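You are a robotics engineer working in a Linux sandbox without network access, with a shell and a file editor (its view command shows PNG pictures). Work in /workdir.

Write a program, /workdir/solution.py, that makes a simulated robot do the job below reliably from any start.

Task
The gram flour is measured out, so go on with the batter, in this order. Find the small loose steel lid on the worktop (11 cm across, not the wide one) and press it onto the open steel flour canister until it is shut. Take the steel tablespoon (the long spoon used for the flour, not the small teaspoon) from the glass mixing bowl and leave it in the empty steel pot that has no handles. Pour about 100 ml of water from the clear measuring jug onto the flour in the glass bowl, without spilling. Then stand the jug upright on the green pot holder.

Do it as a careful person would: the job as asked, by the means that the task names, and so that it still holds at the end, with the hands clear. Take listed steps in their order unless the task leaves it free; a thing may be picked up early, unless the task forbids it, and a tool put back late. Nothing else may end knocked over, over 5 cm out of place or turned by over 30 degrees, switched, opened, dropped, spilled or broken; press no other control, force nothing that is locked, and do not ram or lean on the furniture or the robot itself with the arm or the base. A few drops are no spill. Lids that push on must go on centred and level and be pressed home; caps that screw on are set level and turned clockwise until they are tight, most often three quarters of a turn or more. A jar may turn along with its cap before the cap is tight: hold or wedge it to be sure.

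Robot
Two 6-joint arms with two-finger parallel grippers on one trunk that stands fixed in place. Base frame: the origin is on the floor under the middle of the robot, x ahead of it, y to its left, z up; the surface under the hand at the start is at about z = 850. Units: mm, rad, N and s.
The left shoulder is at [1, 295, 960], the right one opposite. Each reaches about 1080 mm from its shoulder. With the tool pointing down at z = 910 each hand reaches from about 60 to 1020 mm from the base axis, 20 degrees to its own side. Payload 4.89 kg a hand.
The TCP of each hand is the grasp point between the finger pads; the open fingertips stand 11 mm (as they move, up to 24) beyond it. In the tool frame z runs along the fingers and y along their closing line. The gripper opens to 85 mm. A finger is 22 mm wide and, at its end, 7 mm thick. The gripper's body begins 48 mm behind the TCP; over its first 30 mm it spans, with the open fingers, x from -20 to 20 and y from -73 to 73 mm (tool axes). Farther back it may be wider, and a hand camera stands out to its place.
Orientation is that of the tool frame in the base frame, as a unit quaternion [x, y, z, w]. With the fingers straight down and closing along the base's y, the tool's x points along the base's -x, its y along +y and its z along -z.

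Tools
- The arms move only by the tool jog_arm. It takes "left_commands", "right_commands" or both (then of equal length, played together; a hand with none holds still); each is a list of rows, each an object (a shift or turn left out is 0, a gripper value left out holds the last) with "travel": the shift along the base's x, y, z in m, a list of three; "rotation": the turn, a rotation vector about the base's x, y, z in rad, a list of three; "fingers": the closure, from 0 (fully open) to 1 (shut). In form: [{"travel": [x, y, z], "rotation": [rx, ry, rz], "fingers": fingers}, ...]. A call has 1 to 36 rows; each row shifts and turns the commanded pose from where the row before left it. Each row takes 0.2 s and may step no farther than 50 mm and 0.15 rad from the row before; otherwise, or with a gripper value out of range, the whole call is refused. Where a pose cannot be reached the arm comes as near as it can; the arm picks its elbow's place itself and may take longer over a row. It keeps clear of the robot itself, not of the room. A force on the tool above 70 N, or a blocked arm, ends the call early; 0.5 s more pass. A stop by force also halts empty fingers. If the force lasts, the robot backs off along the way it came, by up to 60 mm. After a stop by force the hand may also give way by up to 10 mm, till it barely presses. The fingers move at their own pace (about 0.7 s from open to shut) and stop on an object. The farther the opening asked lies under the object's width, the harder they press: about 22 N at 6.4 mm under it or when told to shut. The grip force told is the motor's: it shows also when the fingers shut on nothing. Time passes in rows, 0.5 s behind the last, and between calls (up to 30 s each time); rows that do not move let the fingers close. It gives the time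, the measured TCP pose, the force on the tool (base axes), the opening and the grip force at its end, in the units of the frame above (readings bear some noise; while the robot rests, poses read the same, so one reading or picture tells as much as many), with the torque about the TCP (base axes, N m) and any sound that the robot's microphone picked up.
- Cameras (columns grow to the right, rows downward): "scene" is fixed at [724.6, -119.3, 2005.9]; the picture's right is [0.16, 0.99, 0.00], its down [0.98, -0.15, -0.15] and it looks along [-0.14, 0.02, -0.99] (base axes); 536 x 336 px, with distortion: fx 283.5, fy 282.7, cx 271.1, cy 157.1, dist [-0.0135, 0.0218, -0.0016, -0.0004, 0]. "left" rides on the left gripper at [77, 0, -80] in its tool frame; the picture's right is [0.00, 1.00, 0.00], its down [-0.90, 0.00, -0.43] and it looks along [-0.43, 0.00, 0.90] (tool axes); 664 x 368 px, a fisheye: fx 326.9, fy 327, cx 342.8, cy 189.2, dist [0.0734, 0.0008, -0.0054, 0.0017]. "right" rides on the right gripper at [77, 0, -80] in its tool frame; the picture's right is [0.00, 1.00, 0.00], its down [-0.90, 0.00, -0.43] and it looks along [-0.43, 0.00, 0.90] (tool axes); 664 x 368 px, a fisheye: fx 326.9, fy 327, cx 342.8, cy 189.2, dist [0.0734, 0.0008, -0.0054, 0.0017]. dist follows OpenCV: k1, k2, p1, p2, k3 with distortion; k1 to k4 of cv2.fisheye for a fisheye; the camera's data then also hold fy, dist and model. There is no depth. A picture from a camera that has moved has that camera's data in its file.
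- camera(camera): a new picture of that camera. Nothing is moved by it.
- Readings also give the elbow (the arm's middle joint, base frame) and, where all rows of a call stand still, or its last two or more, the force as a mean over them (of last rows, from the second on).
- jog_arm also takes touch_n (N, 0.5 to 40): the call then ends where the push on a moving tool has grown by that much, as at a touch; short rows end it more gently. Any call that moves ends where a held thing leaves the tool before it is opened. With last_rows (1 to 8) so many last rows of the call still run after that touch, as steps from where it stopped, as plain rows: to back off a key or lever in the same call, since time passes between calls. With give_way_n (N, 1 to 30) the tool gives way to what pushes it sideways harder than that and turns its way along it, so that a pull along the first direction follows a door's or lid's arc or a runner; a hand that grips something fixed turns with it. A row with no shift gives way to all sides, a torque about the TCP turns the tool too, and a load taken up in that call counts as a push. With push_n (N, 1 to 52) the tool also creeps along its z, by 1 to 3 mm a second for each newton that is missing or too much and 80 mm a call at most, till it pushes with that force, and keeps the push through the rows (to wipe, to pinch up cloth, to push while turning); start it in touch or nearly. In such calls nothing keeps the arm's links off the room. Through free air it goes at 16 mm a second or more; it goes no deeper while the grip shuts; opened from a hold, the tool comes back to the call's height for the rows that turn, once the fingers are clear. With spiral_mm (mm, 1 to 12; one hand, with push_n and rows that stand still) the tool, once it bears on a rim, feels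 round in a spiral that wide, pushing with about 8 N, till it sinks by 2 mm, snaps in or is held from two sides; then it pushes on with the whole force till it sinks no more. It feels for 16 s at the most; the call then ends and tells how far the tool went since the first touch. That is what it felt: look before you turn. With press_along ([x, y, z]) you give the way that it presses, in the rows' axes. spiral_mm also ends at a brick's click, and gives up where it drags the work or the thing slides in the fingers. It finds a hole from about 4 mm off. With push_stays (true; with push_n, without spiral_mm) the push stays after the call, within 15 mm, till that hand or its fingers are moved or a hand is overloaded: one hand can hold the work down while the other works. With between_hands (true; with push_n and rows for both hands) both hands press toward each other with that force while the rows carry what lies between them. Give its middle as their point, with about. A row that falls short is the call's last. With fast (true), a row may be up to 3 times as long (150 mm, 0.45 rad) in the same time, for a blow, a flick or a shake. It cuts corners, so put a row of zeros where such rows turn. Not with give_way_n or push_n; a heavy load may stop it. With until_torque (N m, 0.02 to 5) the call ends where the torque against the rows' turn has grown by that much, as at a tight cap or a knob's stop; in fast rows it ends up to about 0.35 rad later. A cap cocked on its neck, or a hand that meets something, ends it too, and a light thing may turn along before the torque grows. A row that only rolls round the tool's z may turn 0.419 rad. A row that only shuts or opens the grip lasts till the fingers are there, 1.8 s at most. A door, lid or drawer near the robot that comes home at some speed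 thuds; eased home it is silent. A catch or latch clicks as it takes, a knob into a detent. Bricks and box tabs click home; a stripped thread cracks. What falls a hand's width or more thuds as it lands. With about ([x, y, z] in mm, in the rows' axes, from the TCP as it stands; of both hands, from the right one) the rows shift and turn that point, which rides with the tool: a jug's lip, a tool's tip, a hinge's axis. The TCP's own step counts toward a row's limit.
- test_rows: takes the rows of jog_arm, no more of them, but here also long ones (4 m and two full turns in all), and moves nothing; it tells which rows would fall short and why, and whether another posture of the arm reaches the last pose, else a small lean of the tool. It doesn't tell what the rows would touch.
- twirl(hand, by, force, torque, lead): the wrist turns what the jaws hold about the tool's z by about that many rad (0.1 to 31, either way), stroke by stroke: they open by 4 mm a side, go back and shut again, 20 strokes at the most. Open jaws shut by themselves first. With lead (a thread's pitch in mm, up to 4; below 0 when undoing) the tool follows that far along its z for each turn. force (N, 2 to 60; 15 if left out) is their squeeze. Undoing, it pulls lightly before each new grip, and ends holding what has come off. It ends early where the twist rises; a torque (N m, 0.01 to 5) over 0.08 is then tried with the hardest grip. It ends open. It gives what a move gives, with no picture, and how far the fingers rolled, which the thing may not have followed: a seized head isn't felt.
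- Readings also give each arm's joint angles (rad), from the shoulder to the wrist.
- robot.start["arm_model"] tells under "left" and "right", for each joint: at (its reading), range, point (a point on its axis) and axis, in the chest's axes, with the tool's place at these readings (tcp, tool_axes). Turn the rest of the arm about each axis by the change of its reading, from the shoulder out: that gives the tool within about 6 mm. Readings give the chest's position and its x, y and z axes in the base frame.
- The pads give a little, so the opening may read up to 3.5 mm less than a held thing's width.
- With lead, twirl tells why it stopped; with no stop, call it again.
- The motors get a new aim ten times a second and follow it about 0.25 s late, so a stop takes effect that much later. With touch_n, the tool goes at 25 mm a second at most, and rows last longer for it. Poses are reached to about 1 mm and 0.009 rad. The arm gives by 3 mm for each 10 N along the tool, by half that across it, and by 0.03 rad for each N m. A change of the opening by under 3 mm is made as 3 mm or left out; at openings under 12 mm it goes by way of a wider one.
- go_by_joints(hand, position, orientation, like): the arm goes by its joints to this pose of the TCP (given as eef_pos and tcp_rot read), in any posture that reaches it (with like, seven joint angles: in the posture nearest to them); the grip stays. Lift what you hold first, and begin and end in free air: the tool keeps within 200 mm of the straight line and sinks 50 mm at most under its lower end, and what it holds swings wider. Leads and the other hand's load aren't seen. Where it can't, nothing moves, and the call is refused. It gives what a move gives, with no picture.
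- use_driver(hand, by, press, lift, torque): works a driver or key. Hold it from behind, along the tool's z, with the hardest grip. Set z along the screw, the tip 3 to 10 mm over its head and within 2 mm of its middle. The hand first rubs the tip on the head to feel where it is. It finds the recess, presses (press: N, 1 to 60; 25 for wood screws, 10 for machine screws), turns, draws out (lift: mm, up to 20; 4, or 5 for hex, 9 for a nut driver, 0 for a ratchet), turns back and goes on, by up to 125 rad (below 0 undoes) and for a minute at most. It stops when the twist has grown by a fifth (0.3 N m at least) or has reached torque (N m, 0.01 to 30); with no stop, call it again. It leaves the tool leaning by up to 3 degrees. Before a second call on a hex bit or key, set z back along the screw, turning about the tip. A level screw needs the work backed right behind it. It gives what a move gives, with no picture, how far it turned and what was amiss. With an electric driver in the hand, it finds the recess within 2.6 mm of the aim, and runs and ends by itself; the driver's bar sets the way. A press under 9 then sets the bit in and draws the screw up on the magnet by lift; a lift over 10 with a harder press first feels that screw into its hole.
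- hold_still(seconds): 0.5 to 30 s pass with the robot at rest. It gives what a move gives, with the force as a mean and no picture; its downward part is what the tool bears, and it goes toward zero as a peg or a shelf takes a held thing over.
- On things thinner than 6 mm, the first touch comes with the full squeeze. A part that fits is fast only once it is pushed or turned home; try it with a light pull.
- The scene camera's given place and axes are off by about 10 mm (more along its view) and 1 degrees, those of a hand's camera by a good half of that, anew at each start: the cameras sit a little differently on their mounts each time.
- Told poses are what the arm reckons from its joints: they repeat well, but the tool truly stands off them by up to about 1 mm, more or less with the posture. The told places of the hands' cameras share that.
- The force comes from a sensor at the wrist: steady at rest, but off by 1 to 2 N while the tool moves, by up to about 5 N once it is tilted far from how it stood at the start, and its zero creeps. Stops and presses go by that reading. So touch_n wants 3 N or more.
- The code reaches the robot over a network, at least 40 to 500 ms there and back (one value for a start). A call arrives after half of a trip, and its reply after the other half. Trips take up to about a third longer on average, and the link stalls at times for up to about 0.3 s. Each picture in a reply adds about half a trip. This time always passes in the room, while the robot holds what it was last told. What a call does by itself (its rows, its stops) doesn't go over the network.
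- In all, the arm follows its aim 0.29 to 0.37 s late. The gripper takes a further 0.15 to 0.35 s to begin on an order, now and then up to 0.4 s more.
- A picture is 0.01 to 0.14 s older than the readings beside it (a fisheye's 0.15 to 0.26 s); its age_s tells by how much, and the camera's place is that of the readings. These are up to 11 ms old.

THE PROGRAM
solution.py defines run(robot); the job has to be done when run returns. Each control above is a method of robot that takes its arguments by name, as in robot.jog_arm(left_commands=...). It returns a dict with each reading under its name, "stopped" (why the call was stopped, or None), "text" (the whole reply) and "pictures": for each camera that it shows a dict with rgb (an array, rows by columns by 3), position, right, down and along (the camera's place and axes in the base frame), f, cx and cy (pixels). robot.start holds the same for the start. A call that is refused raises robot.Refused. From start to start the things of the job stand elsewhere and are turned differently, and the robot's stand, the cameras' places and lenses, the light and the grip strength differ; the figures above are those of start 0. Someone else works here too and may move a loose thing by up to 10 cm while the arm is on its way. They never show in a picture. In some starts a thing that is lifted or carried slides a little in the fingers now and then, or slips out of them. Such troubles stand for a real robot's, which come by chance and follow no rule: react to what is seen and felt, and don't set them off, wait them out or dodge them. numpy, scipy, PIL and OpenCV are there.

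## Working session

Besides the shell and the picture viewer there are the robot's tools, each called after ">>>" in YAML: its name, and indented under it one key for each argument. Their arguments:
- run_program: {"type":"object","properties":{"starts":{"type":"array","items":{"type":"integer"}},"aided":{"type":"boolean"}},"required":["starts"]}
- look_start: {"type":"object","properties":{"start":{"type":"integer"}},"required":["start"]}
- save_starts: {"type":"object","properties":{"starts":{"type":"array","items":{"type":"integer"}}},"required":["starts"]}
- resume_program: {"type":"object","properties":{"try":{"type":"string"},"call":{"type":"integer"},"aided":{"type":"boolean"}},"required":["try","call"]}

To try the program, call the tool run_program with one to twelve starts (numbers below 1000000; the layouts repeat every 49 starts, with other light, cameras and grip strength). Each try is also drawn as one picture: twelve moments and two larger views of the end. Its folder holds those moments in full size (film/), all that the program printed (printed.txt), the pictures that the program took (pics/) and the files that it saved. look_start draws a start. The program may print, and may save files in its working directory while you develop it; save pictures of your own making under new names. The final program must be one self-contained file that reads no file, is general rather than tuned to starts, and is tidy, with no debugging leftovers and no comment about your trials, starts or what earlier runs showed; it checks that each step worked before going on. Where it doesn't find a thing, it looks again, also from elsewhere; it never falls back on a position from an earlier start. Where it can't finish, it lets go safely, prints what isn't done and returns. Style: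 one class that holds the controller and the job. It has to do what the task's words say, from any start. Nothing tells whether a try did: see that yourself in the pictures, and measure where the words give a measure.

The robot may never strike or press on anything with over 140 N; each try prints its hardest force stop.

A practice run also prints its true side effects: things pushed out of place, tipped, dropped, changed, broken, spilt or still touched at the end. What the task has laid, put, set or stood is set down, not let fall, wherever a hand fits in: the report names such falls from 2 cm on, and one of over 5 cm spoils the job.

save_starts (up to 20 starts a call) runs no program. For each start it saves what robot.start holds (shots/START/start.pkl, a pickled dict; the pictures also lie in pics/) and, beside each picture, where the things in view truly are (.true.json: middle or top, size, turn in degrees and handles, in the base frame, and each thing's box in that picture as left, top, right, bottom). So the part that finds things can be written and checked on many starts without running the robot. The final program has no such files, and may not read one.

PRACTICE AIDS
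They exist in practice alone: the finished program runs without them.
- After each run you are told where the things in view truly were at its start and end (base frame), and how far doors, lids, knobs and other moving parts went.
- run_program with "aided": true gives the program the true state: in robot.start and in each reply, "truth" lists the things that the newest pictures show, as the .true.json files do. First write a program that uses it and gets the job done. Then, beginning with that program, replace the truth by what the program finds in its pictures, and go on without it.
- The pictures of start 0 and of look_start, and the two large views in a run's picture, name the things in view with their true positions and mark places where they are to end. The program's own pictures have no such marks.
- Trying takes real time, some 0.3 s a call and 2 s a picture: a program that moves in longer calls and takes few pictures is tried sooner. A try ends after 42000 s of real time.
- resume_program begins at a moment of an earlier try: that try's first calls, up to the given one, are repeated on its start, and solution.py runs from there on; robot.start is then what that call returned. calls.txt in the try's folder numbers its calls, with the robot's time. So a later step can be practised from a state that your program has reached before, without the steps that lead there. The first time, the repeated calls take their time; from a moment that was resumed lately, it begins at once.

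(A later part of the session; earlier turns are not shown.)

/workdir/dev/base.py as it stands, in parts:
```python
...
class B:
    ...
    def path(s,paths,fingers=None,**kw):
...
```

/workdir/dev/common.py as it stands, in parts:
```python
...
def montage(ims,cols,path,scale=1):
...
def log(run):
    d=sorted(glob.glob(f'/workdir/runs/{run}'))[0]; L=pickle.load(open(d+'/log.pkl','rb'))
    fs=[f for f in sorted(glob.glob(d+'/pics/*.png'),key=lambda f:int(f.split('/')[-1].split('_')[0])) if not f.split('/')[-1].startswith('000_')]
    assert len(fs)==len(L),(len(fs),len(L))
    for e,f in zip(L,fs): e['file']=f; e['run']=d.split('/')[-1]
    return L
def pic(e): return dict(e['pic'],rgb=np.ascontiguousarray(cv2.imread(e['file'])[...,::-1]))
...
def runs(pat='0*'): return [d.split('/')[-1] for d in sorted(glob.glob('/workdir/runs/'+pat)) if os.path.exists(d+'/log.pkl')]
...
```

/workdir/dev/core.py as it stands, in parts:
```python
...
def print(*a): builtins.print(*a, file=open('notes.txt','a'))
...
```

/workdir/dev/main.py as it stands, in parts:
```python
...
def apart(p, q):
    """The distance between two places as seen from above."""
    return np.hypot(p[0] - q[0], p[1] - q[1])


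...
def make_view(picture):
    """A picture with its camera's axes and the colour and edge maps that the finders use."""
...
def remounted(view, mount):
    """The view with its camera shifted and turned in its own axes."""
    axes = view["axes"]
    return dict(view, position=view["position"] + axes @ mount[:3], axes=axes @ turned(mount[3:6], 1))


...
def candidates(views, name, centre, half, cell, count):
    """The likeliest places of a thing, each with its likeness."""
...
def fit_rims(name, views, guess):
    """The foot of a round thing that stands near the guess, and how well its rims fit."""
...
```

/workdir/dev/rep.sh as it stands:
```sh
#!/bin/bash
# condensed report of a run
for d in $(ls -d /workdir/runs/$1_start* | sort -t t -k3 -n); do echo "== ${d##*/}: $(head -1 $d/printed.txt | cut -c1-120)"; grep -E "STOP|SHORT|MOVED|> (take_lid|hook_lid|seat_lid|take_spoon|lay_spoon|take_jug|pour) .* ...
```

>>> run_program:
  starts: [5,17,401,413,422,436,445,457,468,479,486,499]
  aided: true

```text
start 5: the program ran to its end; ended at 602 s after 262 calls; force stops 0; side effects: none; picture: runs/040_start5/film.png
truly, at the start (base frame, mm): gram flour canister middle [480.0, 103.0, 912.0], turned 162.0 degrees; steel tablespoon middle [918.0, -117.0, 905.0], turned -152.0 degrees; small steel pot middle [480.0, -60.0, 894.0], turned -90.0 degrees; measuring jug middle [765.0, -265.0, 922.0], turned -125.0 degrees; glass mixing bowl middle [952.0, -81.0, 890.0], turned -90.0 degrees; pot holder middle [470.0, -255.0, 856.0], turned -84.0 degrees; gram flour canister lid middle [490.0, 310.0, 859.0], turned -90.0 degrees; ladle middle [650.0, -50.0, 894.0], turned -86.0 degrees
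truly, at the end (base frame, mm): gram flour canister middle [475.0, 111.0, 912.0], turned 158.0 degrees; steel tablespoon middle [457.0, -80.0, 905.0], turned -153.0 degrees; small steel pot middle [480.0, -60.0, 894.0], turned -90.0 degrees; measuring jug middle [461.0, -247.0, 933.0], turned 76.0 degrees; glass mixing bowl middle [952.0, -81.0, 890.0], turned -90.0 degrees; pot holder middle [470.0, -255.0, 856.0], turned -84.0 degrees
truly, parts that move: kitchen scale tare button slides from 0 (shut) to 2 (open) mm: -0 at the start, -0 to -0 on the way, -0 at the end; big burner knob turns from 0 (shut) to 170 (open) degrees: 0 at the start, 0 to 0 on the way, 0 at the end
Poured about 115 ml.

start 17: the program ran to its end; ended at 437 s after 233 calls; force stops 0; side effects: none; picture: runs/040_start17/film.png
truly, at the start (base frame, mm): gram flour canister middle [442.0, 104.0, 912.0], turned -158.0 degrees; steel tablespoon middle [868.0, -117.0, 905.0], turned -152.0 degrees; small steel pot middle [386.0, -76.0, 894.0], turned -7.0 degrees; measuring jug middle [715.0, -265.0, 922.0], turned -125.0 degrees; glass mixing bowl middle [902.0, -81.0, 890.0], turned -90.0 degrees; pot holder middle [406.0, -317.0, 856.0], turned 28.0 degrees; gram flour canister lid middle [440.0, 310.0, 859.0], turned -90.0 degrees; chopped onion bowl middle [700.0, 150.0, 868.0], turned -90.0 degrees; spice box lid middle [645.0, 360.0, 857.0], turned -90.0 degrees; chopped green chilli bowl middle [695.0, 55.0, 868.0], turned -90.0 degrees; teaspoon middle [450.0, 500.0, 857.0], turned -90.0 degrees; ladle middle [600.0, -50.0, 894.0], turned -86.0 degrees; coriander powder cup middle [822.0, 313.0, 868.0], turned -90.0 degrees; kitchen scale tare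 button middle [582.0, 550.0, 869.0], slid to -0.0 (shut 0.0, open 2.0); cumin seed cup middle [803.0, 374.0, 868.0], turned -90.0 degrees; chopped coriander bowl middle [705.0, -40.0, 868.0], turned -90.0 degrees
truly, at the end (base frame, mm): gram flour canister middle [437.0, 111.0, 912.0], turned -159.0 degrees; steel tablespoon middle [368.0, -98.0, 904.0], turned -130.0 degrees; small steel pot middle [386.0, -76.0, 894.0], turned -7.0 degrees; measuring jug middle [414.0, -313.0, 933.0], turned 76.0 degrees; glass mixing bowl middle [902.0, -81.0, 890.0], turned -90.0 degrees; pot holder middle [407.0, -317.0, 856.0], turned 28.0 degrees
truly, parts that move: kitchen scale tare button slides from 0 (shut) to 2 (open) mm: -0 at the start, -0 to -0 on the way, -0 at the end; big burner knob turns from 0 (shut) to 170 (open) degrees: 0 at the start, 0 to 0 on the way, 0 at the end; pot cupboard drawer slides from 0 (shut) to 575 (open) mm: 0 at the start, 0 to 0 on the way, 0 at the end
Poured about 100 ml.

start 401: the program ran to its end; ended at 609 s after 302 calls; force stops 0; side effects: none; picture: runs/040_start401/film.png
truly, at the start (base frame, mm): gram flour canister middle [543.0, 161.0, 912.0], turned 148.0 degrees; steel tablespoon middle [968.0, -117.0, 905.0], turned -152.0 degrees; small steel pot middle [498.0, -53.0, 894.0], turned -37.0 degrees; measuring jug middle [855.0, -286.0, 922.0], turned 178.0 degrees; glass mixing bowl middle [1002.0, -81.0, 890.0], turned -90.0 degrees; pot holder middle [505.0, -359.0, 856.0], turned -177.0 degrees; gram flour canister lid middle [540.0, 310.0, 859.0], turned -90.0 degrees; chopped onion bowl middle [800.0, 150.0, 868.0], turned -90.0 degrees; chopped green chilli bowl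 middle [795.0, 55.0, 868.0], turned -90.0 degrees; spice box lid middle [745.0, 360.0, 857.0], turned -90.0 degrees; teaspoon middle [550.0, 500.0, 857.0], turned -90.0 degrees; ladle middle [700.0, -50.0, 894.0], turned -86.0 degrees
truly, at the end (base frame, mm): gram flour canister middle [563.0, 166.0, 912.0], turned 145.0 degrees; steel tablespoon middle [476.0, -72.0, 904.0], turned -140.0 degrees; small steel pot middle [498.0, -53.0, 894.0], turned -37.0 degrees; measuring jug middle [506.0, -333.0, 933.0], turned 81.0 degrees; glass mixing bowl middle [1002.0, -81.0, 890.0], turned -90.0 degrees; pot holder middle [504.0, -359.0, 856.0], turned -177.0 degrees
truly, parts that move: kitchen scale tare button slides from 0 (shut) to 2 (open) mm: -0 at the start, -0 to -0 on the way, -0 at the end; big burner knob turns from 0 (shut) to 170 (open) degrees: 0 at the start, 0 to 0 on the way, 0 at the end; pot cupboard drawer slides from 0 (shut) to 575 (open) mm: 0 at the start, 0 to 0 on the way, 0 at the end
Poured about 107 ml.

start 413: the program ran to its end; ended at 437 s after 235 calls; force stops 0; side effects: none; picture: runs/040_start413/film.png
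truly, at the start (base frame, mm): gram flour canister middle [433.0, 92.0, 912.0], turned -149.0 degrees; steel tablespoon middle [868.0, -167.0, 905.0], turned -152.0 degrees; small steel pot middle [365.0, -103.0, 894.0], turned -123.0 degrees; measuring jug middle [689.0, -343.0, 922.0], turned -172.0 degrees; glass mixing bowl middle [902.0, -131.0, 890.0], turned -90.0 degrees; pot holder middle [368.0, -389.0, 856.0], turned -179.0 degrees; gram flour canister lid middle [440.0, 260.0, 859.0], turned -90.0 degrees; ladle middle [600.0, -100.0, 894.0], turned -86.0 degrees
truly, at the end (base frame, mm): gram flour canister middle [425.0, 95.0, 912.0], turned -152.0 degrees; steel tablespoon middle [349.0, -128.0, 904.0], turned -136.0 degrees; small steel pot middle [365.0, -103.0, 894.0], turned -123.0 degrees; measuring jug middle [369.0, -363.0, 933.0], turned 88.0 degrees; glass mixing bowl middle [902.0, -131.0, 890.0], turned -90.0 degrees; pot holder middle [367.0, -389.0, 856.0], turned -179.0 degrees
truly, parts that move: kitchen scale tare button slides from 0 (shut) to 2 (open) mm: -0 at the start, -0 to -0 on the way, -0 at the end; big burner knob turns from 0 (shut) to 170 (open) degrees: 0 at the start, 0 to 0 on the way, 0 at the end; pot cupboard drawer slides from 0 (shut) to 575 (open) mm: 0 at the start, 0 to 0 on the way, 0 at the end
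Poured about 99 ml.

start 422: the program ran to its end; ended at 423 s after 237 calls; force stops 0; side effects: none; picture: runs/040_start422/film.png
truly, at the start (base frame, mm): gram flour canister middle [419.0, 219.0, 912.0], turned -167.0 degrees; steel tablespoon middle [918.0, -67.0, 905.0], turned -152.0 degrees; small steel pot middle [416.0, -17.0, 894.0], turned -84.0 degrees; measuring jug middle [690.0, -254.0, 922.0], turned -174.0 degrees; glass mixing bowl middle [952.0, -31.0, 890.0], turned -90.0 degrees; pot holder middle [464.0, -242.0, 856.0], turned 19.0 degrees; gram flour canister lid middle [490.0, 360.0, 859.0], turned -90.0 degrees; chopped onion bowl middle [750.0, 200.0, 868.0], turned -90.0 degrees; spice box lid middle [695.0, 410.0, 857.0], turned -90.0 degrees; chopped green chilli bowl middle [745.0, 105.0, 868.0], turned -90.0 degrees
truly, at the end (base frame, mm): gram flour canister middle [413.0, 225.0, 912.0], turned -167.0 degrees; steel tablespoon middle [398.0, -39.0, 904.0], turned -131.0 degrees; small steel pot middle [416.0, -17.0, 894.0], turned -84.0 degrees; measuring jug middle [468.0, -242.0, 933.0], turned 83.0 degrees; glass mixing bowl middle [952.0, -31.0, 890.0], turned -90.0 degrees; pot holder middle [465.0, -242.0, 856.0], turned 19.0 degrees; gram flour canister lid middle [413.0, 225.0, 970.0], turned -88.0 degrees
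truly, parts that move: kitchen scale tare button slides from 0 (shut) to 2 (open) mm: -0 at the start, -0 to -0 on the way, -0 at the end; top brown cabinet drawer slides from 0 (shut) to 575 (open) mm: 0 at the start, 0 to 0 on the way, 0 at the end; big burner knob turns from 0 (shut) to 170 (open) degrees: 0 at the start, 0 to 0 on the way, 0 at the end; pot cupboard drawer slides from 0 (shut) to 575 (open) mm: 0 at the start, 0 to 0 on the way, 0 at the end
Poured about 96 ml.

start 436: the program ran to its end; ended at 413 s after 232 calls; force stops 0; side effects: none; picture: runs/040_start436/film.png
truly, at the start (base frame, mm): gram flour canister middle [354.0, 119.0, 912.0], turned -123.0 degrees; steel tablespoon middle [868.0, -117.0, 905.0], turned -152.0 degrees; small steel pot middle [387.0, -92.0, 894.0], turned -147.0 degrees; measuring jug middle [865.0, -293.0, 922.0], turned 10.0 degrees; glass mixing bowl middle [902.0, -81.0, 890.0], turned -90.0 degrees; pot holder middle [362.0, -358.0, 856.0], turned -175.0 degrees; ladle middle [600.0, -50.0, 894.0], turned -86.0 degrees; chopped onion bowl middle [700.0, 150.0, 868.0], turned -90.0 degrees; gram flour canister lid middle [440.0, 310.0, 859.0], turned -90.0 degrees; chopped green chilli bowl middle [695.0, 55.0, 868.0], turned -90.0 degrees; chopped coriander bowl middle [705.0, -40.0, 868.0], turned -90.0 degrees; spice box lid middle [645.0, 360.0, 857.0], turned -90.0 degrees
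truly, at the end (base frame, mm): gram flour canister middle [351.0, 127.0, 912.0], turned -123.0 degrees; steel tablespoon middle [365.0, -111.0, 904.0], turned -141.0 degrees; small steel pot middle [386.0, -92.0, 894.0], turned -146.0 degrees; measuring jug middle [364.0, -332.0, 933.0], turned 82.0 degrees; glass mixing bowl middle [902.0, -81.0, 890.0], turned -90.0 degrees; pot holder middle [361.0, -358.0, 856.0], turned -174.0 degrees
truly, parts that move: kitchen scale tare button slides from 0 (shut) to 2 (open) mm: -0 at the start, -0 to -0 on the way, -0 at the end; top brown cabinet drawer slides from 0 (shut) to 575 (open) mm: 0 at the start, 0 to 0 on the way, 0 at the end; big burner knob turns from 0 (shut) to 170 (open) degrees: 0 at the start, 0 to 0 on the way, 0 at the end; pot cupboard drawer slides from 0 (shut) to 575 (open) mm: 0 at the start, 0 to 0 on the way, 0 at the end
Poured about 102 ml.

start 445: the program ran to its end; ended at 401 s after 229 calls; force stops 0; side effects: none; picture: runs/040_start445/film.png
truly, at the start (base frame, mm): gram flour canister middle [398.0, 152.0, 912.0], turned -25.0 degrees; steel tablespoon middle [918.0, -117.0, 905.0], turned -152.0 degrees; small steel pot middle [401.0, -96.0, 894.0], turned 10.0 degrees; measuring jug middle [914.0, -294.0, 922.0], turned 161.0 degrees; glass mixing bowl middle [952.0, -81.0, 890.0], turned -90.0 degrees; pot holder middle [470.0, -343.0, 856.0], turned 78.0 degrees; ladle middle [650.0, -50.0, 894.0], turned -86.0 degrees; gram flour canister lid middle [490.0, 310.0, 859.0], turned -90.0 degrees; chopped coriander bowl middle [755.0, -40.0, 868.0], turned -90.0 degrees
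truly, at the end (base frame, mm): gram flour canister middle [393.0, 160.0, 912.0], turned -23.0 degrees; steel tablespoon middle [378.0, -113.0, 904.0], turned -139.0 degrees; small steel pot middle [401.0, -96.0, 894.0], turned 10.0 degrees; measuring jug middle [483.0, -332.0, 933.0], turned 79.0 degrees; glass mixing bowl middle [952.0, -81.0, 890.0], turned -90.0 degrees; pot holder middle [470.0, -343.0, 856.0], turned 78.0 degrees; gram flour canister lid middle [393.0, 160.0, 970.0], turned -88.0 degrees
truly, parts that move: kitchen scale tare button slides from 0 (shut) to 2 (open) mm: -0 at the start, -0 to -0 on the way, -0 at the end; top brown cabinet drawer slides from 0 (shut) to 575 (open) mm: 0 at the start, 0 to 0 on the way, 0 at the end; second brown cabinet drawer slides from 0 (shut) to 575 (open) mm: 0 at the start, 0 to 0 on the way, 0 at the end; pot cupboard drawer slides from 0 (shut) to 575 (open) mm: 0 at the start, 0 to 0 on the way, 0 at the end; big burner knob turns from 0 (shut) to 170 (open) degrees: 0 at the start, 0 to 0 on the way, 0 at the end
Poured about 93 ml.

start 457: the program ran to its end; ended at 438 s after 232 calls; force stops 0; side effects: none; picture: runs/040_start457/film.png
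truly, at the start (base frame, mm): gram flour canister middle [447.0, 164.0, 912.0], turned -122.0 degrees; steel tablespoon middle [968.0, -117.0, 905.0], turned -152.0 degrees; small steel pot middle [450.0, -87.0, 894.0], turned -165.0 degrees; measuring jug middle [815.0, -265.0, 922.0], turned -125.0 degrees; glass mixing bowl middle [1002.0, -81.0, 890.0], turned -90.0 degrees; pot holder middle [481.0, -292.0, 856.0], turned -90.0 degrees; gram flour canister lid middle [540.0, 310.0, 859.0], turned -90.0 degrees; ladle middle [700.0, -50.0, 894.0], turned -86.0 degrees
truly, at the end (base frame, mm): gram flour canister middle [442.0, 172.0, 912.0], turned -121.0 degrees; steel tablespoon middle [428.0, -107.0, 905.0], turned -139.0 degrees; small steel pot middle [450.0, -87.0, 894.0], turned -166.0 degrees; measuring jug middle [474.0, -277.0, 933.0], turned 77.0 degrees; glass mixing bowl middle [1002.0, -81.0, 890.0], turned -90.0 degrees; pot holder middle [481.0, -292.0, 856.0], turned -90.0 degrees; gram flour canister lid middle [442.0, 172.0, 970.0], turned -90.0 degrees
truly, parts that move: kitchen scale tare button slides from 0 (shut) to 2 (open) mm: -0 at the start, -0 to -0 on the way, -0 at the end; top brown cabinet drawer slides from 0 (shut) to 575 (open) mm: 0 at the start, 0 to 0 on the way, 0 at the end; big burner knob turns from 0 (shut) to 170 (open) degrees: 0 at the start, 0 to 0 on the way, 0 at the end; pot cupboard drawer slides from 0 (shut) to 575 (open) mm: 0 at the start, 0 to 0 on the way, 0 at the end
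Poured about 108 ml.

start 468: the program ran to its end; ended at 473 s after 236 calls; force stops 0; side effects: none; picture: runs/040_start468/film.png
truly, at the start (base frame, mm): gram flour canister middle [455.0, 70.0, 912.0], turned 5.0 degrees; steel tablespoon middle [868.0, -167.0, 905.0], turned -152.0 degrees; small steel pot middle [385.0, -116.0, 894.0], turned -54.0 degrees; measuring jug middle [907.0, -346.0, 922.0], turned 87.0 degrees; glass mixing bowl middle [902.0, -131.0, 890.0], turned -90.0 degrees; pot holder middle [413.0, -407.0, 856.0], turned -104.0 degrees; gram flour canister lid middle [440.0, 260.0, 859.0], turned -90.0 degrees; steel kadai pan middle [745.0, -640.0, 1036.0], turned -65.0 degrees; ladle middle [600.0, -100.0, 894.0], turned -86.0 degrees; big burner knob middle [556.0, -640.0, 906.0], turned to 0.0 degrees (shut 0.0, open 170.0); skimmer middle [931.0, -520.0, 1237.0], turned -175.0 degrees; big burner pan support middle [745.0, -640.0, 964.0], turned -90.0 degrees; chopped onion bowl middle [700.0, 100.0, 868.0], turned -90.0 degrees; chopped green chilli bowl middle [695.0, 5.0, 868.0], turned -90.0 degrees; spice box lid middle [645.0, 310.0, 857.0], turned -90.0 degrees; turner middle [930.0, -620.0, 1246.0], turned 180.0 degrees
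truly, at the end (base frame, mm): gram flour canister middle [447.0, 76.0, 912.0], turned 1.0 degrees; steel tablespoon middle [364.0, -136.0, 905.0], turned -139.0 degrees; small steel pot middle [385.0, -116.0, 894.0], turned -54.0 degrees; measuring jug middle [406.0, -389.0, 933.0], turned 81.0 degrees; glass mixing bowl middle [902.0, -131.0, 890.0], turned -90.0 degrees; pot holder middle [413.0, -407.0, 856.0], turned -104.0 degrees
truly, parts that move: big burner knob turns from 0 (shut) to 170 (open) degrees: 0 at the start, 0 to 0 on the way, 0 at the end; kitchen scale tare button slides from 0 (shut) to 2 (open) mm: -0 at the start, -0 to -0 on the way, -0 at the end; pot cupboard drawer slides from 0 (shut) to 575 (open) mm: 0 at the start, 0 to 0 on the way, 0 at the end
Poured about 101 ml.

start 479: the program ran to its end; ended at 411 s after 232 calls; force stops 0; side effects: none; picture: runs/040_start479/film.png
truly, at the start (base frame, mm): gram flour canister middle [514.0, 163.0, 912.0], turned 79.0 degrees; steel tablespoon middle [918.0, -67.0, 905.0], turned -152.0 degrees; small steel pot middle [422.0, -20.0, 894.0], turned 87.0 degrees; measuring jug middle [765.0, -215.0, 922.0], turned -125.0 degrees; glass mixing bowl middle [952.0, -31.0, 890.0], turned -90.0 degrees; pot holder middle [421.0, -272.0, 856.0], turned 29.0 degrees; ladle middle [650.0, 0.0, 894.0], turned -86.0 degrees; gram flour canister lid middle [490.0, 360.0, 859.0], turned -90.0 degrees
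truly, at the end (base frame, mm): gram flour canister middle [518.0, 170.0, 912.0], turned 79.0 degrees; steel tablespoon middle [404.0, -42.0, 904.0], turned -130.0 degrees; small steel pot middle [422.0, -20.0, 894.0], turned 87.0 degrees; measuring jug middle [430.0, -268.0, 933.0], turned 77.0 degrees; glass mixing bowl middle [952.0, -31.0, 890.0], turned -90.0 degrees; pot holder middle [422.0, -272.0, 856.0], turned 29.0 degrees; gram flour canister lid middle [518.0, 170.0, 970.0], turned -91.0 degrees
truly, parts that move: kitchen scale tare button slides from 0 (shut) to 2 (open) mm: -0 at the start, -0 to -0 on the way, -0 at the end; big burner knob turns from 0 (shut) to 170 (open) degrees: 0 at the start, 0 to 0 on the way, 0 at the end; pot cupboard drawer slides from 0 (shut) to 575 (open) mm: 0 at the start, 0 to 0 on the way, 0 at the end
Poured about 103 ml.

start 486: the program ran to its end; ended at 468 s after 233 calls; force stops 0; side effects: none; picture: runs/040_start486/film.png
truly, at the start (base frame, mm): gram flour canister middle [414.0, 106.0, 912.0], turned 163.0 degrees; steel tablespoon middle [868.0, -117.0, 905.0], turned -152.0 degrees; small steel pot middle [361.0, -79.0, 894.0], turned -170.0 degrees; measuring jug middle [716.0, -299.0, 922.0], turned -170.0 degrees; glass mixing bowl middle [902.0, -81.0, 890.0], turned -90.0 degrees; pot holder middle [372.0, -350.0, 856.0], turned 174.0 degrees; gram flour canister lid middle [440.0, 310.0, 859.0], turned -90.0 degrees; ladle middle [600.0, -50.0, 894.0], turned -86.0 degrees; chopped green chilli bowl middle [695.0, 55.0, 868.0], turned -90.0 degrees; chopped onion bowl middle [700.0, 150.0, 868.0], turned -90.0 degrees
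truly, at the end (base frame, mm): gram flour canister middle [409.0, 114.0, 912.0], turned 161.0 degrees; steel tablespoon middle [555.0, -271.0, 860.0], turned -134.0 degrees; small steel pot middle [361.0, -79.0, 894.0], turned -170.0 degrees; measuring jug middle [716.0, -299.0, 922.0], turned -170.0 degrees; glass mixing bowl middle [902.0, -81.0, 890.0], turned -90.0 degrees; pot holder middle [372.0, -350.0, 856.0], turned 174.0 degrees
truly, parts that move: kitchen scale tare button slides from 0 (shut) to 2 (open) mm: -0 at the start, -0 to -0 on the way, -0 at the end; big burner knob turns from 0 (shut) to 170 (open) degrees: 0 at the start, 0 to 0 on the way, 0 at the end; pot cupboard drawer slides from 0 (shut) to 575 (open) mm: 0 at the start, 0 to 0 on the way, 0 at the end
Stopped: the tablespoon could not be moved. Not done: leave the tablespoon in the pot; pour 100 ml of water onto the flour; stand the jug on the pot holder.

start 499: the program ran to its end; ended at 440 s after 233 calls; force stops 0; side effects: none; picture: runs/040_start499/film.png
truly, at the start (base frame, mm): gram flour canister middle [543.0, 161.0, 912.0], turned 148.0 degrees; steel tablespoon middle [968.0, -117.0, 905.0], turned -152.0 degrees; small steel pot middle [498.0, -53.0, 894.0], turned -37.0 degrees; measuring jug middle [855.0, -286.0, 922.0], turned 178.0 degrees; glass mixing bowl middle [1002.0, -81.0, 890.0], turned -90.0 degrees; pot holder middle [505.0, -359.0, 856.0], turned -177.0 degrees; ladle middle [700.0, -50.0, 894.0], turned -86.0 degrees
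truly, at the end (base frame, mm): gram flour canister middle [551.0, 164.0, 912.0], turned 149.0 degrees; steel tablespoon middle [476.0, -72.0, 904.0], turned -140.0 degrees; small steel pot middle [498.0, -53.0, 894.0], turned -37.0 degrees; measuring jug middle [504.0, -333.0, 933.0], turned 83.0 degrees; glass mixing bowl middle [1002.0, -81.0, 890.0], turned -90.0 degrees; pot holder middle [504.0, -360.0, 856.0], turned -177.0 degrees
truly, parts that move: kitchen scale tare button slides from 0 (shut) to 2 (open) mm: -0 at the start, -0 to -0 on the way, -0 at the end; big burner knob turns from 0 (shut) to 170 (open) degrees: 0 at the start, 0 to 0 on the way, 0 at the end; pot cupboard drawer slides from 0 (shut) to 575 (open) mm: 0 at the start, 0 to 0 on the way, 0 at the end
Poured about 110 ml.
```

```bash
cd /workdir; dev/rep.sh 040 6; sed -n '/press_lid #/,$p' runs/040_start486/notes.txt | cut -c1-150 | head -24; cat runs/040_start486/held.txt | cut -c1-150
```

```text
== 040_start5: Poured about 115 ml.
  421 > pour #54 ([951.3 -82.4 850. ] 63.73) = False T[810, -258, 922] y76 t0 w31.9 
   ml: 380 378 379 265 | tilt 63.73F 63.73T | jugs 2
== 040_start17: Poured about 100 ml.
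   ml: 347 347 246 | tilt 65.26T | jugs 2
== 040_start401: Poured about 107 ml.
  145   fit_lid #25  = None T[551, 164, 981] y-88 t3  
  166   spot #27 (canister) = None T[556, 165, 912] y148 t0  
  166 > seat_lid #27  = False T[550, 163, 1085] y-88 t2  
   ml: 402 398 295 | tilt 62.71T | jugs 2
== 040_start413: Poured about 99 ml.
   ml: 391 391 292 | tilt 63.25T | jugs 2
== 040_start422: Poured about 96 ml.
  274 SHORT right 9 pour_water/shift_jug/set_down/withdraw [ 866.3 -233.3 1079.5]
  347 > pour #55 ([951.4 -33.  850. ] 62.00) = False T[815, -202, 922] y86 t0 w32.0 
   ml: 418 417 322 | tilt 62.00F | jugs 2
== 040_start436: Poured about 102 ml.
   ml: 364 362 262 | tilt 64.47T | jugs 2
== 040_start445: Poured about 93 ml.
   ml: 398 395 304 | tilt 62.92T | jugs 2
== 040_start457: Poured about 108 ml.
   ml: 379 381 270 | tilt 63.79T | jugs 2
== 040_start468: Poured about 101 ml.
  271   spot #43 (jug) = None T[907, -346, 922] y87 t0  
  274   spot #44 (jug) = None T[907, -346, 922] y87 t0  
   ml: 446 440 345 | tilt 60.72T | jugs 2
== 040_start479: Poured about 103 ml.
   ml: 354 354 251 | tilt 64.91T | jugs 2
== 040_start486: Stopped: the tablespoon could not be moved. Not done: leave the tablespoon in the pot; pour 100 ml of water onto the flo
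  247   spot #36 (pot) = None T[361, -79, 894] y-170 t0  
  267   spot #39 (pot) = None T[361, -79, 894] y-170 t0  
  287   spot #42 (pot) = None T[361, -79, 894] y-170 t0  
  308   spot #45 (pot) = None T[361, -79, 894] y-170 t0  
  322 > lay_spoon #47  = False T[538, -287, 1144] y-128 t30 w16.4 
  374 SHORT right 179 take_spoon/travel [ 931.2   74.2 1013.3]
   ml: | tilt | jugs 0
== 040_start499: Poured about 110 ml.
   ml: 410 408 300 | tilt 62.35T | jugs 2
  192 > press_lid #25  = None T[409, 114, 970] y-92 t0  
  194   spot #26 (pot holder) = [ 372.5 -338.   850. ] T[372, -350, 856] y174 t0  
  197   spot #27 (pot holder) = [ 371.2 -338.   850. ] T[372, -350, 856] y174 t0  
  200   spot #28 (pot) = [359.  -80.2 850. ] T[361, -79, 894] y-170 t0  
  203   spot #29 (pot) = [358.7 -79.9 850. ] T[361, -79, 894] y-170 t0  
  207   spot #30 (bowl) = [900.8 -80.8 850. ] T[902, -81, 890] y-90 t0  
  210   spot #31 (bowl) = [900.7 -80.8 850. ] T[902, -81, 890] y-90 t0  
  219   spot_handle #34  = [ 794.2 -152.   960.7  206.2   28.2] T[868, -117, 905] y-152 t20  
  241 > take_spoon #35  = 0 T[751, -175, 1085] y-152 t20 w16.4 
  247   spot #36 (pot) = None T[361, -79, 894] y-170 t0  
  255   spot #37 (pot) = [359.8 -79.4 850. ] T[361, -79, 894] y-170 t0  
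  257   spot #38 (pot) = [359.8 -79.2 850. ] T[361, -79, 894] y-170 t0  
  267   spot #39 (pot) = None T[361, -79, 894] y-170 t0  
  275   spot #40 (pot) = [359.8 -79.5 850. ] T[361, -79, 894] y-170 t0  
  277   spot #41 (pot) = [359.7 -79.4 850. ] T[361, -79, 894] y-170 t0  
  287   spot #42 (pot) = None T[361, -79, 894] y-170 t0  
  295   spot #43 (pot) = [359.8 -79.4 850. ] T[361, -79, 894] y-170 t0  
  297   spot #44 (pot) = [359.7 -79.5 850. ] T[361, -79, 894] y-170 t0  
  308   spot #45 (pot) = None T[361, -79, 894] y-170 t0  
  315   spot #46 (pot) = [359.8 -79.5 850. ] T[361, -79, 894] y-170 t0  
  318   spot #47 (pot) = [359.8 -79.2 850. ] T[361, -79, 894] y-170 t0  
  322 > lay_spoon #47  = False T[538, -287, 1144] y-128 t30 w16.4 
  347 touch let_go/set_down  z 1320.3 875.5 w16.4
  358   spot #48 (bowl) = [901.  -80.7 850. ] T[902, -81, 890] y-90 t0  
  233 take_spoon/grip [ 807.5 -144.6  949.8] w 16.8 F [-0.7 -0.1  0.1] T [0.04, -0.05, 0.01]
  236 take_spoon/carry/carry_along [ 796.7 -149.7  964.7] w 16.8 F [-0.7  0.2 -0.1] T [-0.02, -0.04, 0.01]
  239 take_spoon/carry/carry_along [ 767.3 -164.3 1039.9] w 16.4 F [-0.2 -0.3 -1.2] T [0.05, 0.02, -0.01]
  241 take_spoon/carry/carry_along [ 690.5 -202.7 1129.7] w 16.4 F [-0.2 -0.1 -1. ] T [0.01, 0.01, 0.01]
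  244 lay_spoon/travel [ 296.5 -154.  1130.4] w 16.4 F [ 0.   0.  -0.3] T [0.01, 0.04, 0.0]
  246 lay_spoon/settle [ 296.8 -154.  1130.3] w 16.4 F [ 0.2  0.2 -0.7] T [-0.04, 0.07, 0.0]
  247 lay_spoon/settle [ 296.1 -154.5 1130.2] w 16.4 F [-0.6  0.1 -0.7] T [-0.02, -0.04, 0.01]
  251 lay_spoon/park_with_spoon/travel [ 500.  -329.5 1200.3] w 16.4 F [-0.4 -0.5 -0.8] T [0.05, -0.02, 0.0]
  255 lay_spoon/watch/look/travel [ 499.7 -330.  1200. ] w 16.4 F [-0.6 -0.2 -0.4] T [0.02, -0.05, 0.02]
  257 lay_spoon/watch/look/travel [ 499.7 -329.6 1200. ] w 16.4 F [-0.7  0.  -0.7] T [0.0, -0.05, 0.02]
  262 lay_spoon/park/travel [ 499.8 -329.6 1200. ] w 16.4 F [-0.7 -0.1 -0.2] T [0.01, -0.06, 0.02]
  264 lay_spoon/travel [ 297.3 -154.2 1130.2] w 16.4 F [-0.7 -0.2 -0.5] T [0.03, -0.07, 0.02]
  266 lay_spoon/settle [ 297.8 -152.7 1130. ] w 16.4 F [-0.8 -0.3 -0.2] T [0.04, -0.09, 0.02]
  267 lay_spoon/settle [ 297.5 -154.1 1130.1] w 16.4 F [-0.3 -0.7 -0.6] T [0.09, -0.01, 0.0]
  271 lay_spoon/park_with_spoon/travel [ 499.7 -330.6 1200.1] w 16.4 F [-1.3  0.3 -0.6] T [-0.05, -0.15, 0.04]
  275 lay_spoon/watch/look/travel [ 499.7 -330.8 1200.1] w 16.4 F [-0.4 -0.1 -0.3] T [0.02, -0.01, 0.0]
  277 lay_spoon/watch/look/travel [ 499.8 -330.8 1200.1] w 16.4 F [-0.5 -0.3 -0.4] T [0.05, -0.02, 0.0]
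  282 lay_spoon/park/travel [ 499.9 -330.5 1199.9] w 16.4 F [-0.9 -0.6 -1. ] T [0.07, -0.08, 0.01]
  285 lay_spoon/travel [ 296.9 -153.5 1129.4] w 16.4 F [-0.5 -0.1 -0.3] T [0.02, -0.03, 0.03]
  286 lay_spoon/settle [ 297.9 -153.3 1130.4] w 16.4 F [-0.4 -0.3 -0.5] T [0.03, -0.01, 0.01]
  287 lay_spoon/settle [ 297.1 -153.8 1130.2] w 16.4 F [-0.5 -0.1 -0.8] T [0.0, -0.04, 0.02]
  291 lay_spoon/park_with_spoon/travel [ 500.7 -330.4 1199.9] w 16.4 F [-1.2  0.3 -0.8] T [-0.05, -0.12, 0.03]
  295 lay_spoon/watch/look/travel [ 500.3 -330.7 1199.9] w 16.4 F [-0.7  0.2 -1.1] T [-0.05, -0.03, 0.01]
  297 lay_spoon/watch/look/travel [ 500.4 -330.6 1199.9] w 16.4 F [-0.5  0.2 -1.1] T [-0.04, 0.01, 0.01]
  302 lay_spoon/park/travel [ 500.5 -330.3 1199.9] w 16.4 F [-0.9  0.  -0.3] T [-0.02, -0.08, 0.03]
  305 lay_spoon/travel [ 297.  -154.  1130.2] w 16.4 F [-0.6 -0.6 -0.2] T [0.08, -0.05, 0.0]
  306 lay_spoon/settle [ 297.4 -154.  1129.9] w 16.4 F [-0.1 -0.8 -0.2] T [0.09, 0.03, 0.0]
  308 lay_spoon/settle [ 297.7 -153.8 1130. ] w 16.4 F [-0.5 -0.4 -0.5] T [0.04, -0.03, 0.01]
  311 lay_spoon/park_with_spoon/travel [ 500.  -329.8 1199.7] w 16.4 F [-1.1  0.2 -0.9] T [-0.05, -0.09, 0.01]
  315 lay_spoon/watch/look/travel [ 499.7 -329.8 1199.7] w 16.4 F [-1.   0.  -0.6] T [-0.01, -0.08, 0.03]
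  318 lay_spoon/watch/look/travel [ 499.8 -329.7 1199.7] w 16.4 F [-1.1  0.  -0.3] T [0.01, -0.12, 0.03]
  322 lay_spoon/park/travel [ 499.8 -329.7 1199.7] w 16.4 F [-0.1  0.2 -0.2] T [-0.02, 0.03, 0.01]
  348 let_go/set_down [ 500.2 -330.3  875.5] w 16.4 F [-0.4  0.   0.6] T [0.03, -0.08, 0.02]
```

View /workdir/runs/040_start486/film.png

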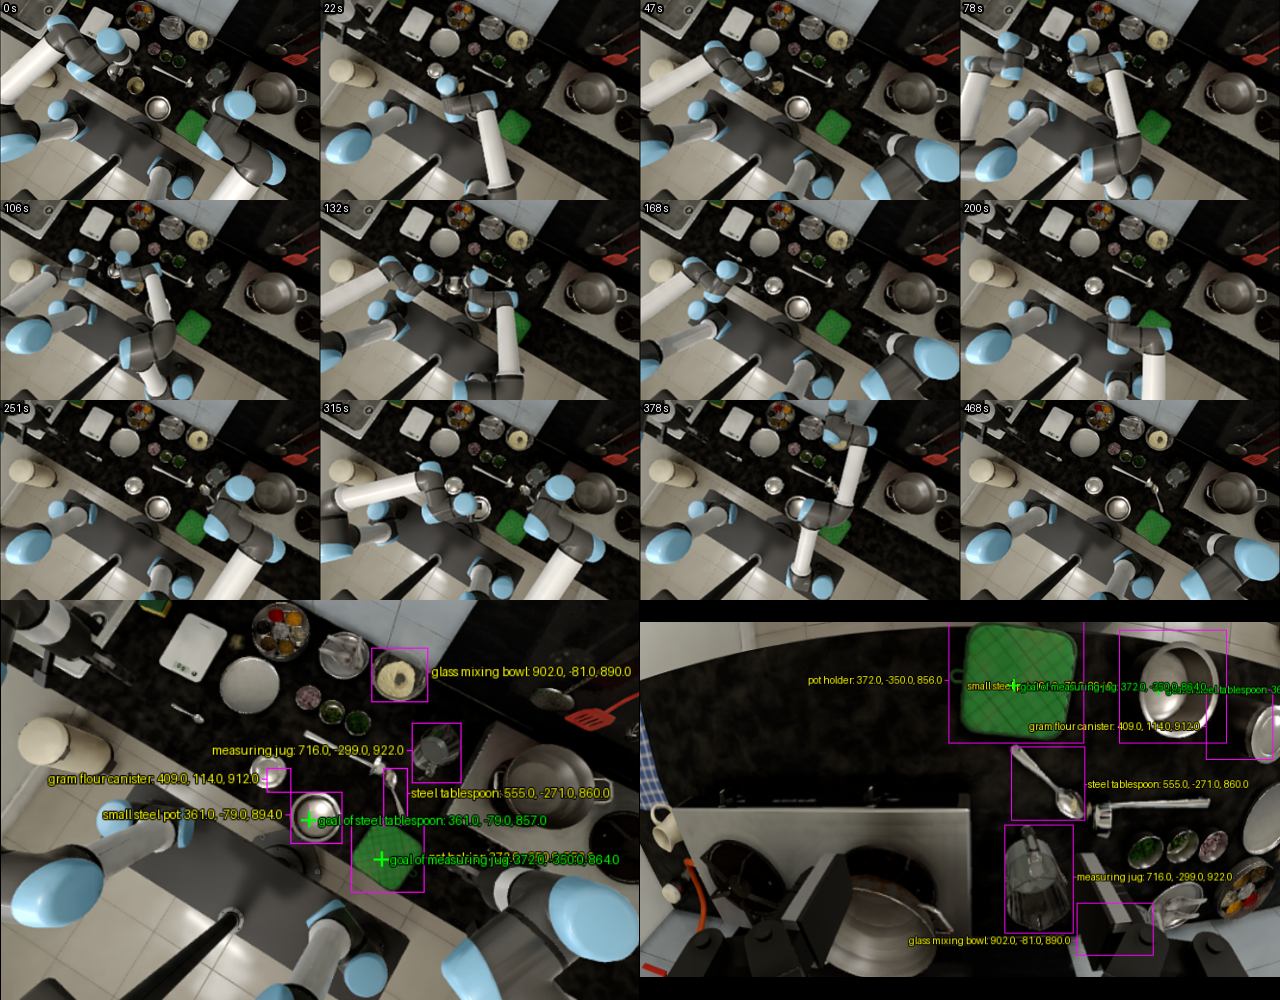

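```bash
cd /workdir/dev; cat > /tmp/v.py <<'EOF'
import sys; sys.path.insert(0,'/workdir/dev')
from common import *
import main as m
ims=[]; S=[]
for r in runs('0[34]*'):
    try: L=log(r)
    except AssertionError: continue
    es=[e for e in L if e['tag']=='lay_spoon'][:1]
    for e in es:
        v=m.remounted(m.make_view(pic(e)),e['mount']); pot=e['at']['pot']
        (s,p),(s2,p2)=m.candidates([v],'pot',pot,140,1.25,2); p1,q=m.fit_rims('pot',[v],p)
        S.append((round(float(s),2),round(float(q),2),round(float(s2),2),round(float(m.apart(p1,pot)),1),r))
        if s<0.95: ims.append(v['rgb'])
for x in sorted(S)[:12]: print(x)
print(len(S),'max second',max(x[2] for x in S),'min q',min(x[1] for x in S))
montage(ims[-4:],2,'/workdir/viz/a.png')
EOF
python3 /tmp/v.py; sed -n 14,34p ../runs/040_start401/notes.txt | cut -c1-130; sed -n 8,34p ../runs/040_start401/lid.txt | cut -c1-130
```

```text
(0.76, 0.59, 0.04, 1.0, '040_start486')
(1.08, 0.65, 0.41, 1.3, '040_start457')
(1.12, 0.52, 0.33, 1.8, '038_start61')
(1.12, 0.53, 0.34, 2.0, '033_start61')
(1.15, 0.71, 0.3, 1.8, '030_start46')
(1.18, 0.57, 0.37, 0.8, '040_start422')
(1.19, 0.63, 0.29, 1.2, '033_start67')
(1.22, 0.7, 0.31, 1.4, '040_start17')
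(1.23, 0.6, 0.44, 1.2, '030_start37')
(1.25, 0.65, 0.36, 1.2, '030_start30')
(1.28, 0.67, 0.48, 0.7, '033_start65')
(1.29, 0.61, 0.42, 0.9, '030_start48')
47 max second 0.58 min q 0.52
   85   fit_lid #19  = ([541.7 310.9 850.2] [-0.1 -0.2  0. ]) T[540, 310, 859] y-90 t0  
  104   fit_lid #21  = ([541.3 311.2 859. ] [-0.1  0.4  0. ]) T[540, 311, 868] y-88 t0  
  104 > take_lid #21  = True T[540, 311, 868] y-88 t0  
  104 side -165
  112   fit_lid #23  = ([ 546.7  160.7 1076. ] [-0.2  1.2  0. ]) T[545, 161, 1085] y-88 t2  
  145 > hook_lid #23  = True T[551, 164, 981] y-88 t3  
  145   fit_lid #25  = None T[551, 164, 981] y-88 t3  
  145 MOVED gram flour canister [551.0, 164.0, 913.0] [552.0, 164.0, 921.0]
  149 MOVED gram flour canister [552.0, 164.0, 921.0] [552.0, 164.0, 914.0]
  152 MOVED gram flour canister [552.0, 164.0, 914.0] [552.0, 164.0, 920.0]
  155 MOVED gram flour canister [552.0, 164.0, 920.0] [551.0, 163.0, 913.0]
  158 MOVED gram flour canister [551.0, 163.0, 913.0] [556.0, 165.0, 912.0]
  166   fit_lid #27  = ([ 552.8  164.4 1076.7] [0.7 0.9 0. ]) T[550, 163, 1085] y-88 t2  
  166   spot #27 (canister) = None T[556, 165, 912] y148 t0  
  166 > seat_lid #27  = False T[550, 163, 1085] y-88 t2  
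  166   fit_lid #29  = ([ 553.2  164.5 1076.7] [0.5 0.6 0. ]) T[550, 163, 1085] y-88 t2  
  194   spot #30 (canister) = [558.2 164.9 850. ] T[556, 165, 912] y148 t0  
  196   spot #31 (canister) = [558.2 165.1 850. ] T[556, 165, 912] y148 t0  
  199   spot #32 (lid) = [546.  310.5 850. ] T[543, 310, 859] y-89 t0  
  201   spot #33 (lid) = [545.9 310.4 850. ] T[543, 310, 859] y-89 t0  
  201 test every row is in reach
  104 true_up_l z858 t0.0 L [-48.   -0.1  16.1] R [47.5  0.4 15.5] F [-14.8  -4.6  -0.4] [14.3  3.4 -0.7] w 85.9 85.9 g 0.4 0.8 
  108 carry_lid z858 t0.0 L [-47.8   0.  152.1] R [ 47.6   0.3 153.2] F [-15.   -4.6  -1.4] [15.3  3.7 -0.7] w 85.9 85.9 g 0.5 0.8
  112 carry_lid z995 t0.0 L [-13.9 146.4  95.1] R [ 81.2 147.   96.6] F [-15.4  -2.9  -0.9] [14.8  1.4 -0.7] w 85.9 85.9 g 0.1 0.7
  116 carry_lid z1075 t0.0 L [-37.3  -0.1 -65.4] R [ 58.    0.2 -64.9] F [-14.4  -2.9  -0.5] [14.2  2.4  0.4] w 85.9 85.9 g 0.3 0.
  118 carry_lid z994 t0.0 L [-45.2   0.5  16.2] R [49.3  0.5  1.7] F [-16.3  -3.4   1.5] [16.6  2.3 -2.5] w 85.9 85.9 g 0.9 0.1 
  120 true_up_l z987 t8.0 L [-45.4   0.6  22.5] R [49.   0.6  8.4] F [-15.3  -3.7   1.7] [15.7  2.2 -2.6] w 85.9 85.9 g 0.2 0.4 
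  122 carry_lid z987 t8.0 L [-45.5   0.1  13.1] R [48.9  0.7 -0.7] F [-15.7  -3.6   1.7] [15.9  2.6 -2. ] w 85.9 85.9 g 0.4 0.8 
  125 carry_lid z978 t8.0 L [-54.4   0.2  21.4] R [39.6  0.8  8.2] F [-13.6  -4.1   1.7] [16.   2.9 -2.5] w 85.9 85.9 g 0.4 0.8 
  128 carry_lid z978 t8.0 L [-48.4   0.3  18.1] R [46.4  0.4  9. ] F [-14.3  -4.2   0.7] [15.   3.3 -1.2] w 85.9 85.9 g 0.4 0.7 
  130 carry_lid z976 t6.0 L [-47.6   0.4  18. ] R [47.2  0.2 11.1] F [-13.7  -3.7   0.2] [15.3  3.1 -1.1] w 85.9 85.9 g 0.3 0.4 
  132 carry_lid z975 t5.0 L [-48.    0.1  17.2] R [46.9  0.3 12.2] F [-16.2  -4.4   0.8] [17.6  2.8 -0.9] w 85.9 85.9 g 0.1 0.6 
  133 carry_lid z974 t4.0 L [-48.    0.5  16.6] R [47.3  0.1 12.4] F [-15.7  -3.4  -0.3] [16.8  2.1 -1. ] w 85.9 85.9 g 0.2 1.0 
  135 carry_lid z973 t3.0 L [-48.3   0.2  15.8] R [46.8  0.3 13.7] F [-13.9  -4.    0.1] [15.1  2.8 -0.9] w 85.9 85.9 g 0.2 0.7 
  137 carry_lid z972 t2.0 L [-49.   -0.5  15.2] R [46.  -0.  14.7] F [-14.6  -3.3  -0.1] [15.8  2.2 -1.1] w 85.9 85.9 g 0.6 0.6 
  139 carry_lid z971 t1.0 L [-49.2  -0.2  13.5] R [45.9  0.  17.1] F [-14.3  -3.6  -1.2] [15.7  2.7  0.5] w 85.9 85.9 g 0.5 0.9 
  141 carry_lid z970 t0.0 L [-47.7  -0.3  14.5] R [47.4 -0.1 18. ] F [-15.7  -3.4  -0.3] [14.5  2.6  0.8] w 85.9 85.9 g 0.1 0.2 
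  142 true_up_l z970 t0.0 L [-48.1  -0.1  15.5] R [47.1 -0.2 18. ] F [-16.1  -4.1  -2.3] [15.5  3.1  6. ] w 85.9 86.5 g 0.4 0.9 
  145 carry_lid z970 t0.0 L [-48.6  -0.5  14.9] R [46.6 -0.3 15.6] F [-18.2  -3.6   4.2] [13.3  2.6  8.3] w 85.9 85.9 g 0.7 0.6 
  149 carry_lid z967 t0.0 L [-47.5  -0.4  27.3] R [47.6  0.2 25.3] F [-16.   -2.8  -1.9] [16.6  2.6 -1.9] w 85.9 85.9 g 0.1 0.8 
  152 unhook_li z979 t0.0 L [-47.6  -0.5   7.9] R [47.3 -0.3  6.4] F [-16.1  -3.2  -2.4] [15.9  2.9  0.5] w 85.9 85.9 g 0.0 0.7 
  155 carry_lid z971 t0.0 L [-47.4  -0.4  22.9] R [47.6  0.2 20.8] F [-15.4  -3.1  -1.8] [16.7  2.1 -2.2] w 85.9 85.9 g 0.7 0.7 
  158 unhook_li z979 t0.0 L [-47.6  -0.3   7. ] R [47.5  0.   6.9] F [-15.5  -2.6  -2.3] [15.8  2.8  0.9] w 85.9 85.9 g 0.6 0.4 
  161 carry_lid z971 t0.0 L [-47.9  -0.2  23.4] R [47.4 -0.1 21.2] F [-15.2  -3.3  -0.5] [15.   2.7 -1. ] w 85.9 85.9 g 0.1 0.6 
  163 carry_lid z979 t0.0 L [-48.   -0.2  28.7] R [47.3  0.1 26.3] F [-14.1  -3.4   0. ] [15.2  3.  -2. ] w 85.9 85.9 g 0.4 0.9 
  166 carry_lid z992 t0.0 L [-47.6   0.   98.5] R [47.   0.  97.1] F [-16.1  -4.4  -0.6] [15.7  3.6 -1.4] w 85.9 85.9 g 0.3 0.3 
  170 carry_lid z1075 t0.0 L [-47.6   0.   15.4] R [47.   0.  14.2] F [-16.2  -4.5  -0.7] [16.   3.1 -1.3] w 85.9 85.9 g 0.3 1.0 
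  174 carry_lid z1075 t0.0 L [ -78.1 -143.7  -60.4] R [  16.9 -143.7  -61.5] F [-15.2  -4.9   0.1] [15.7  4.3 -0.7] w 85.9 85.9 g 
```

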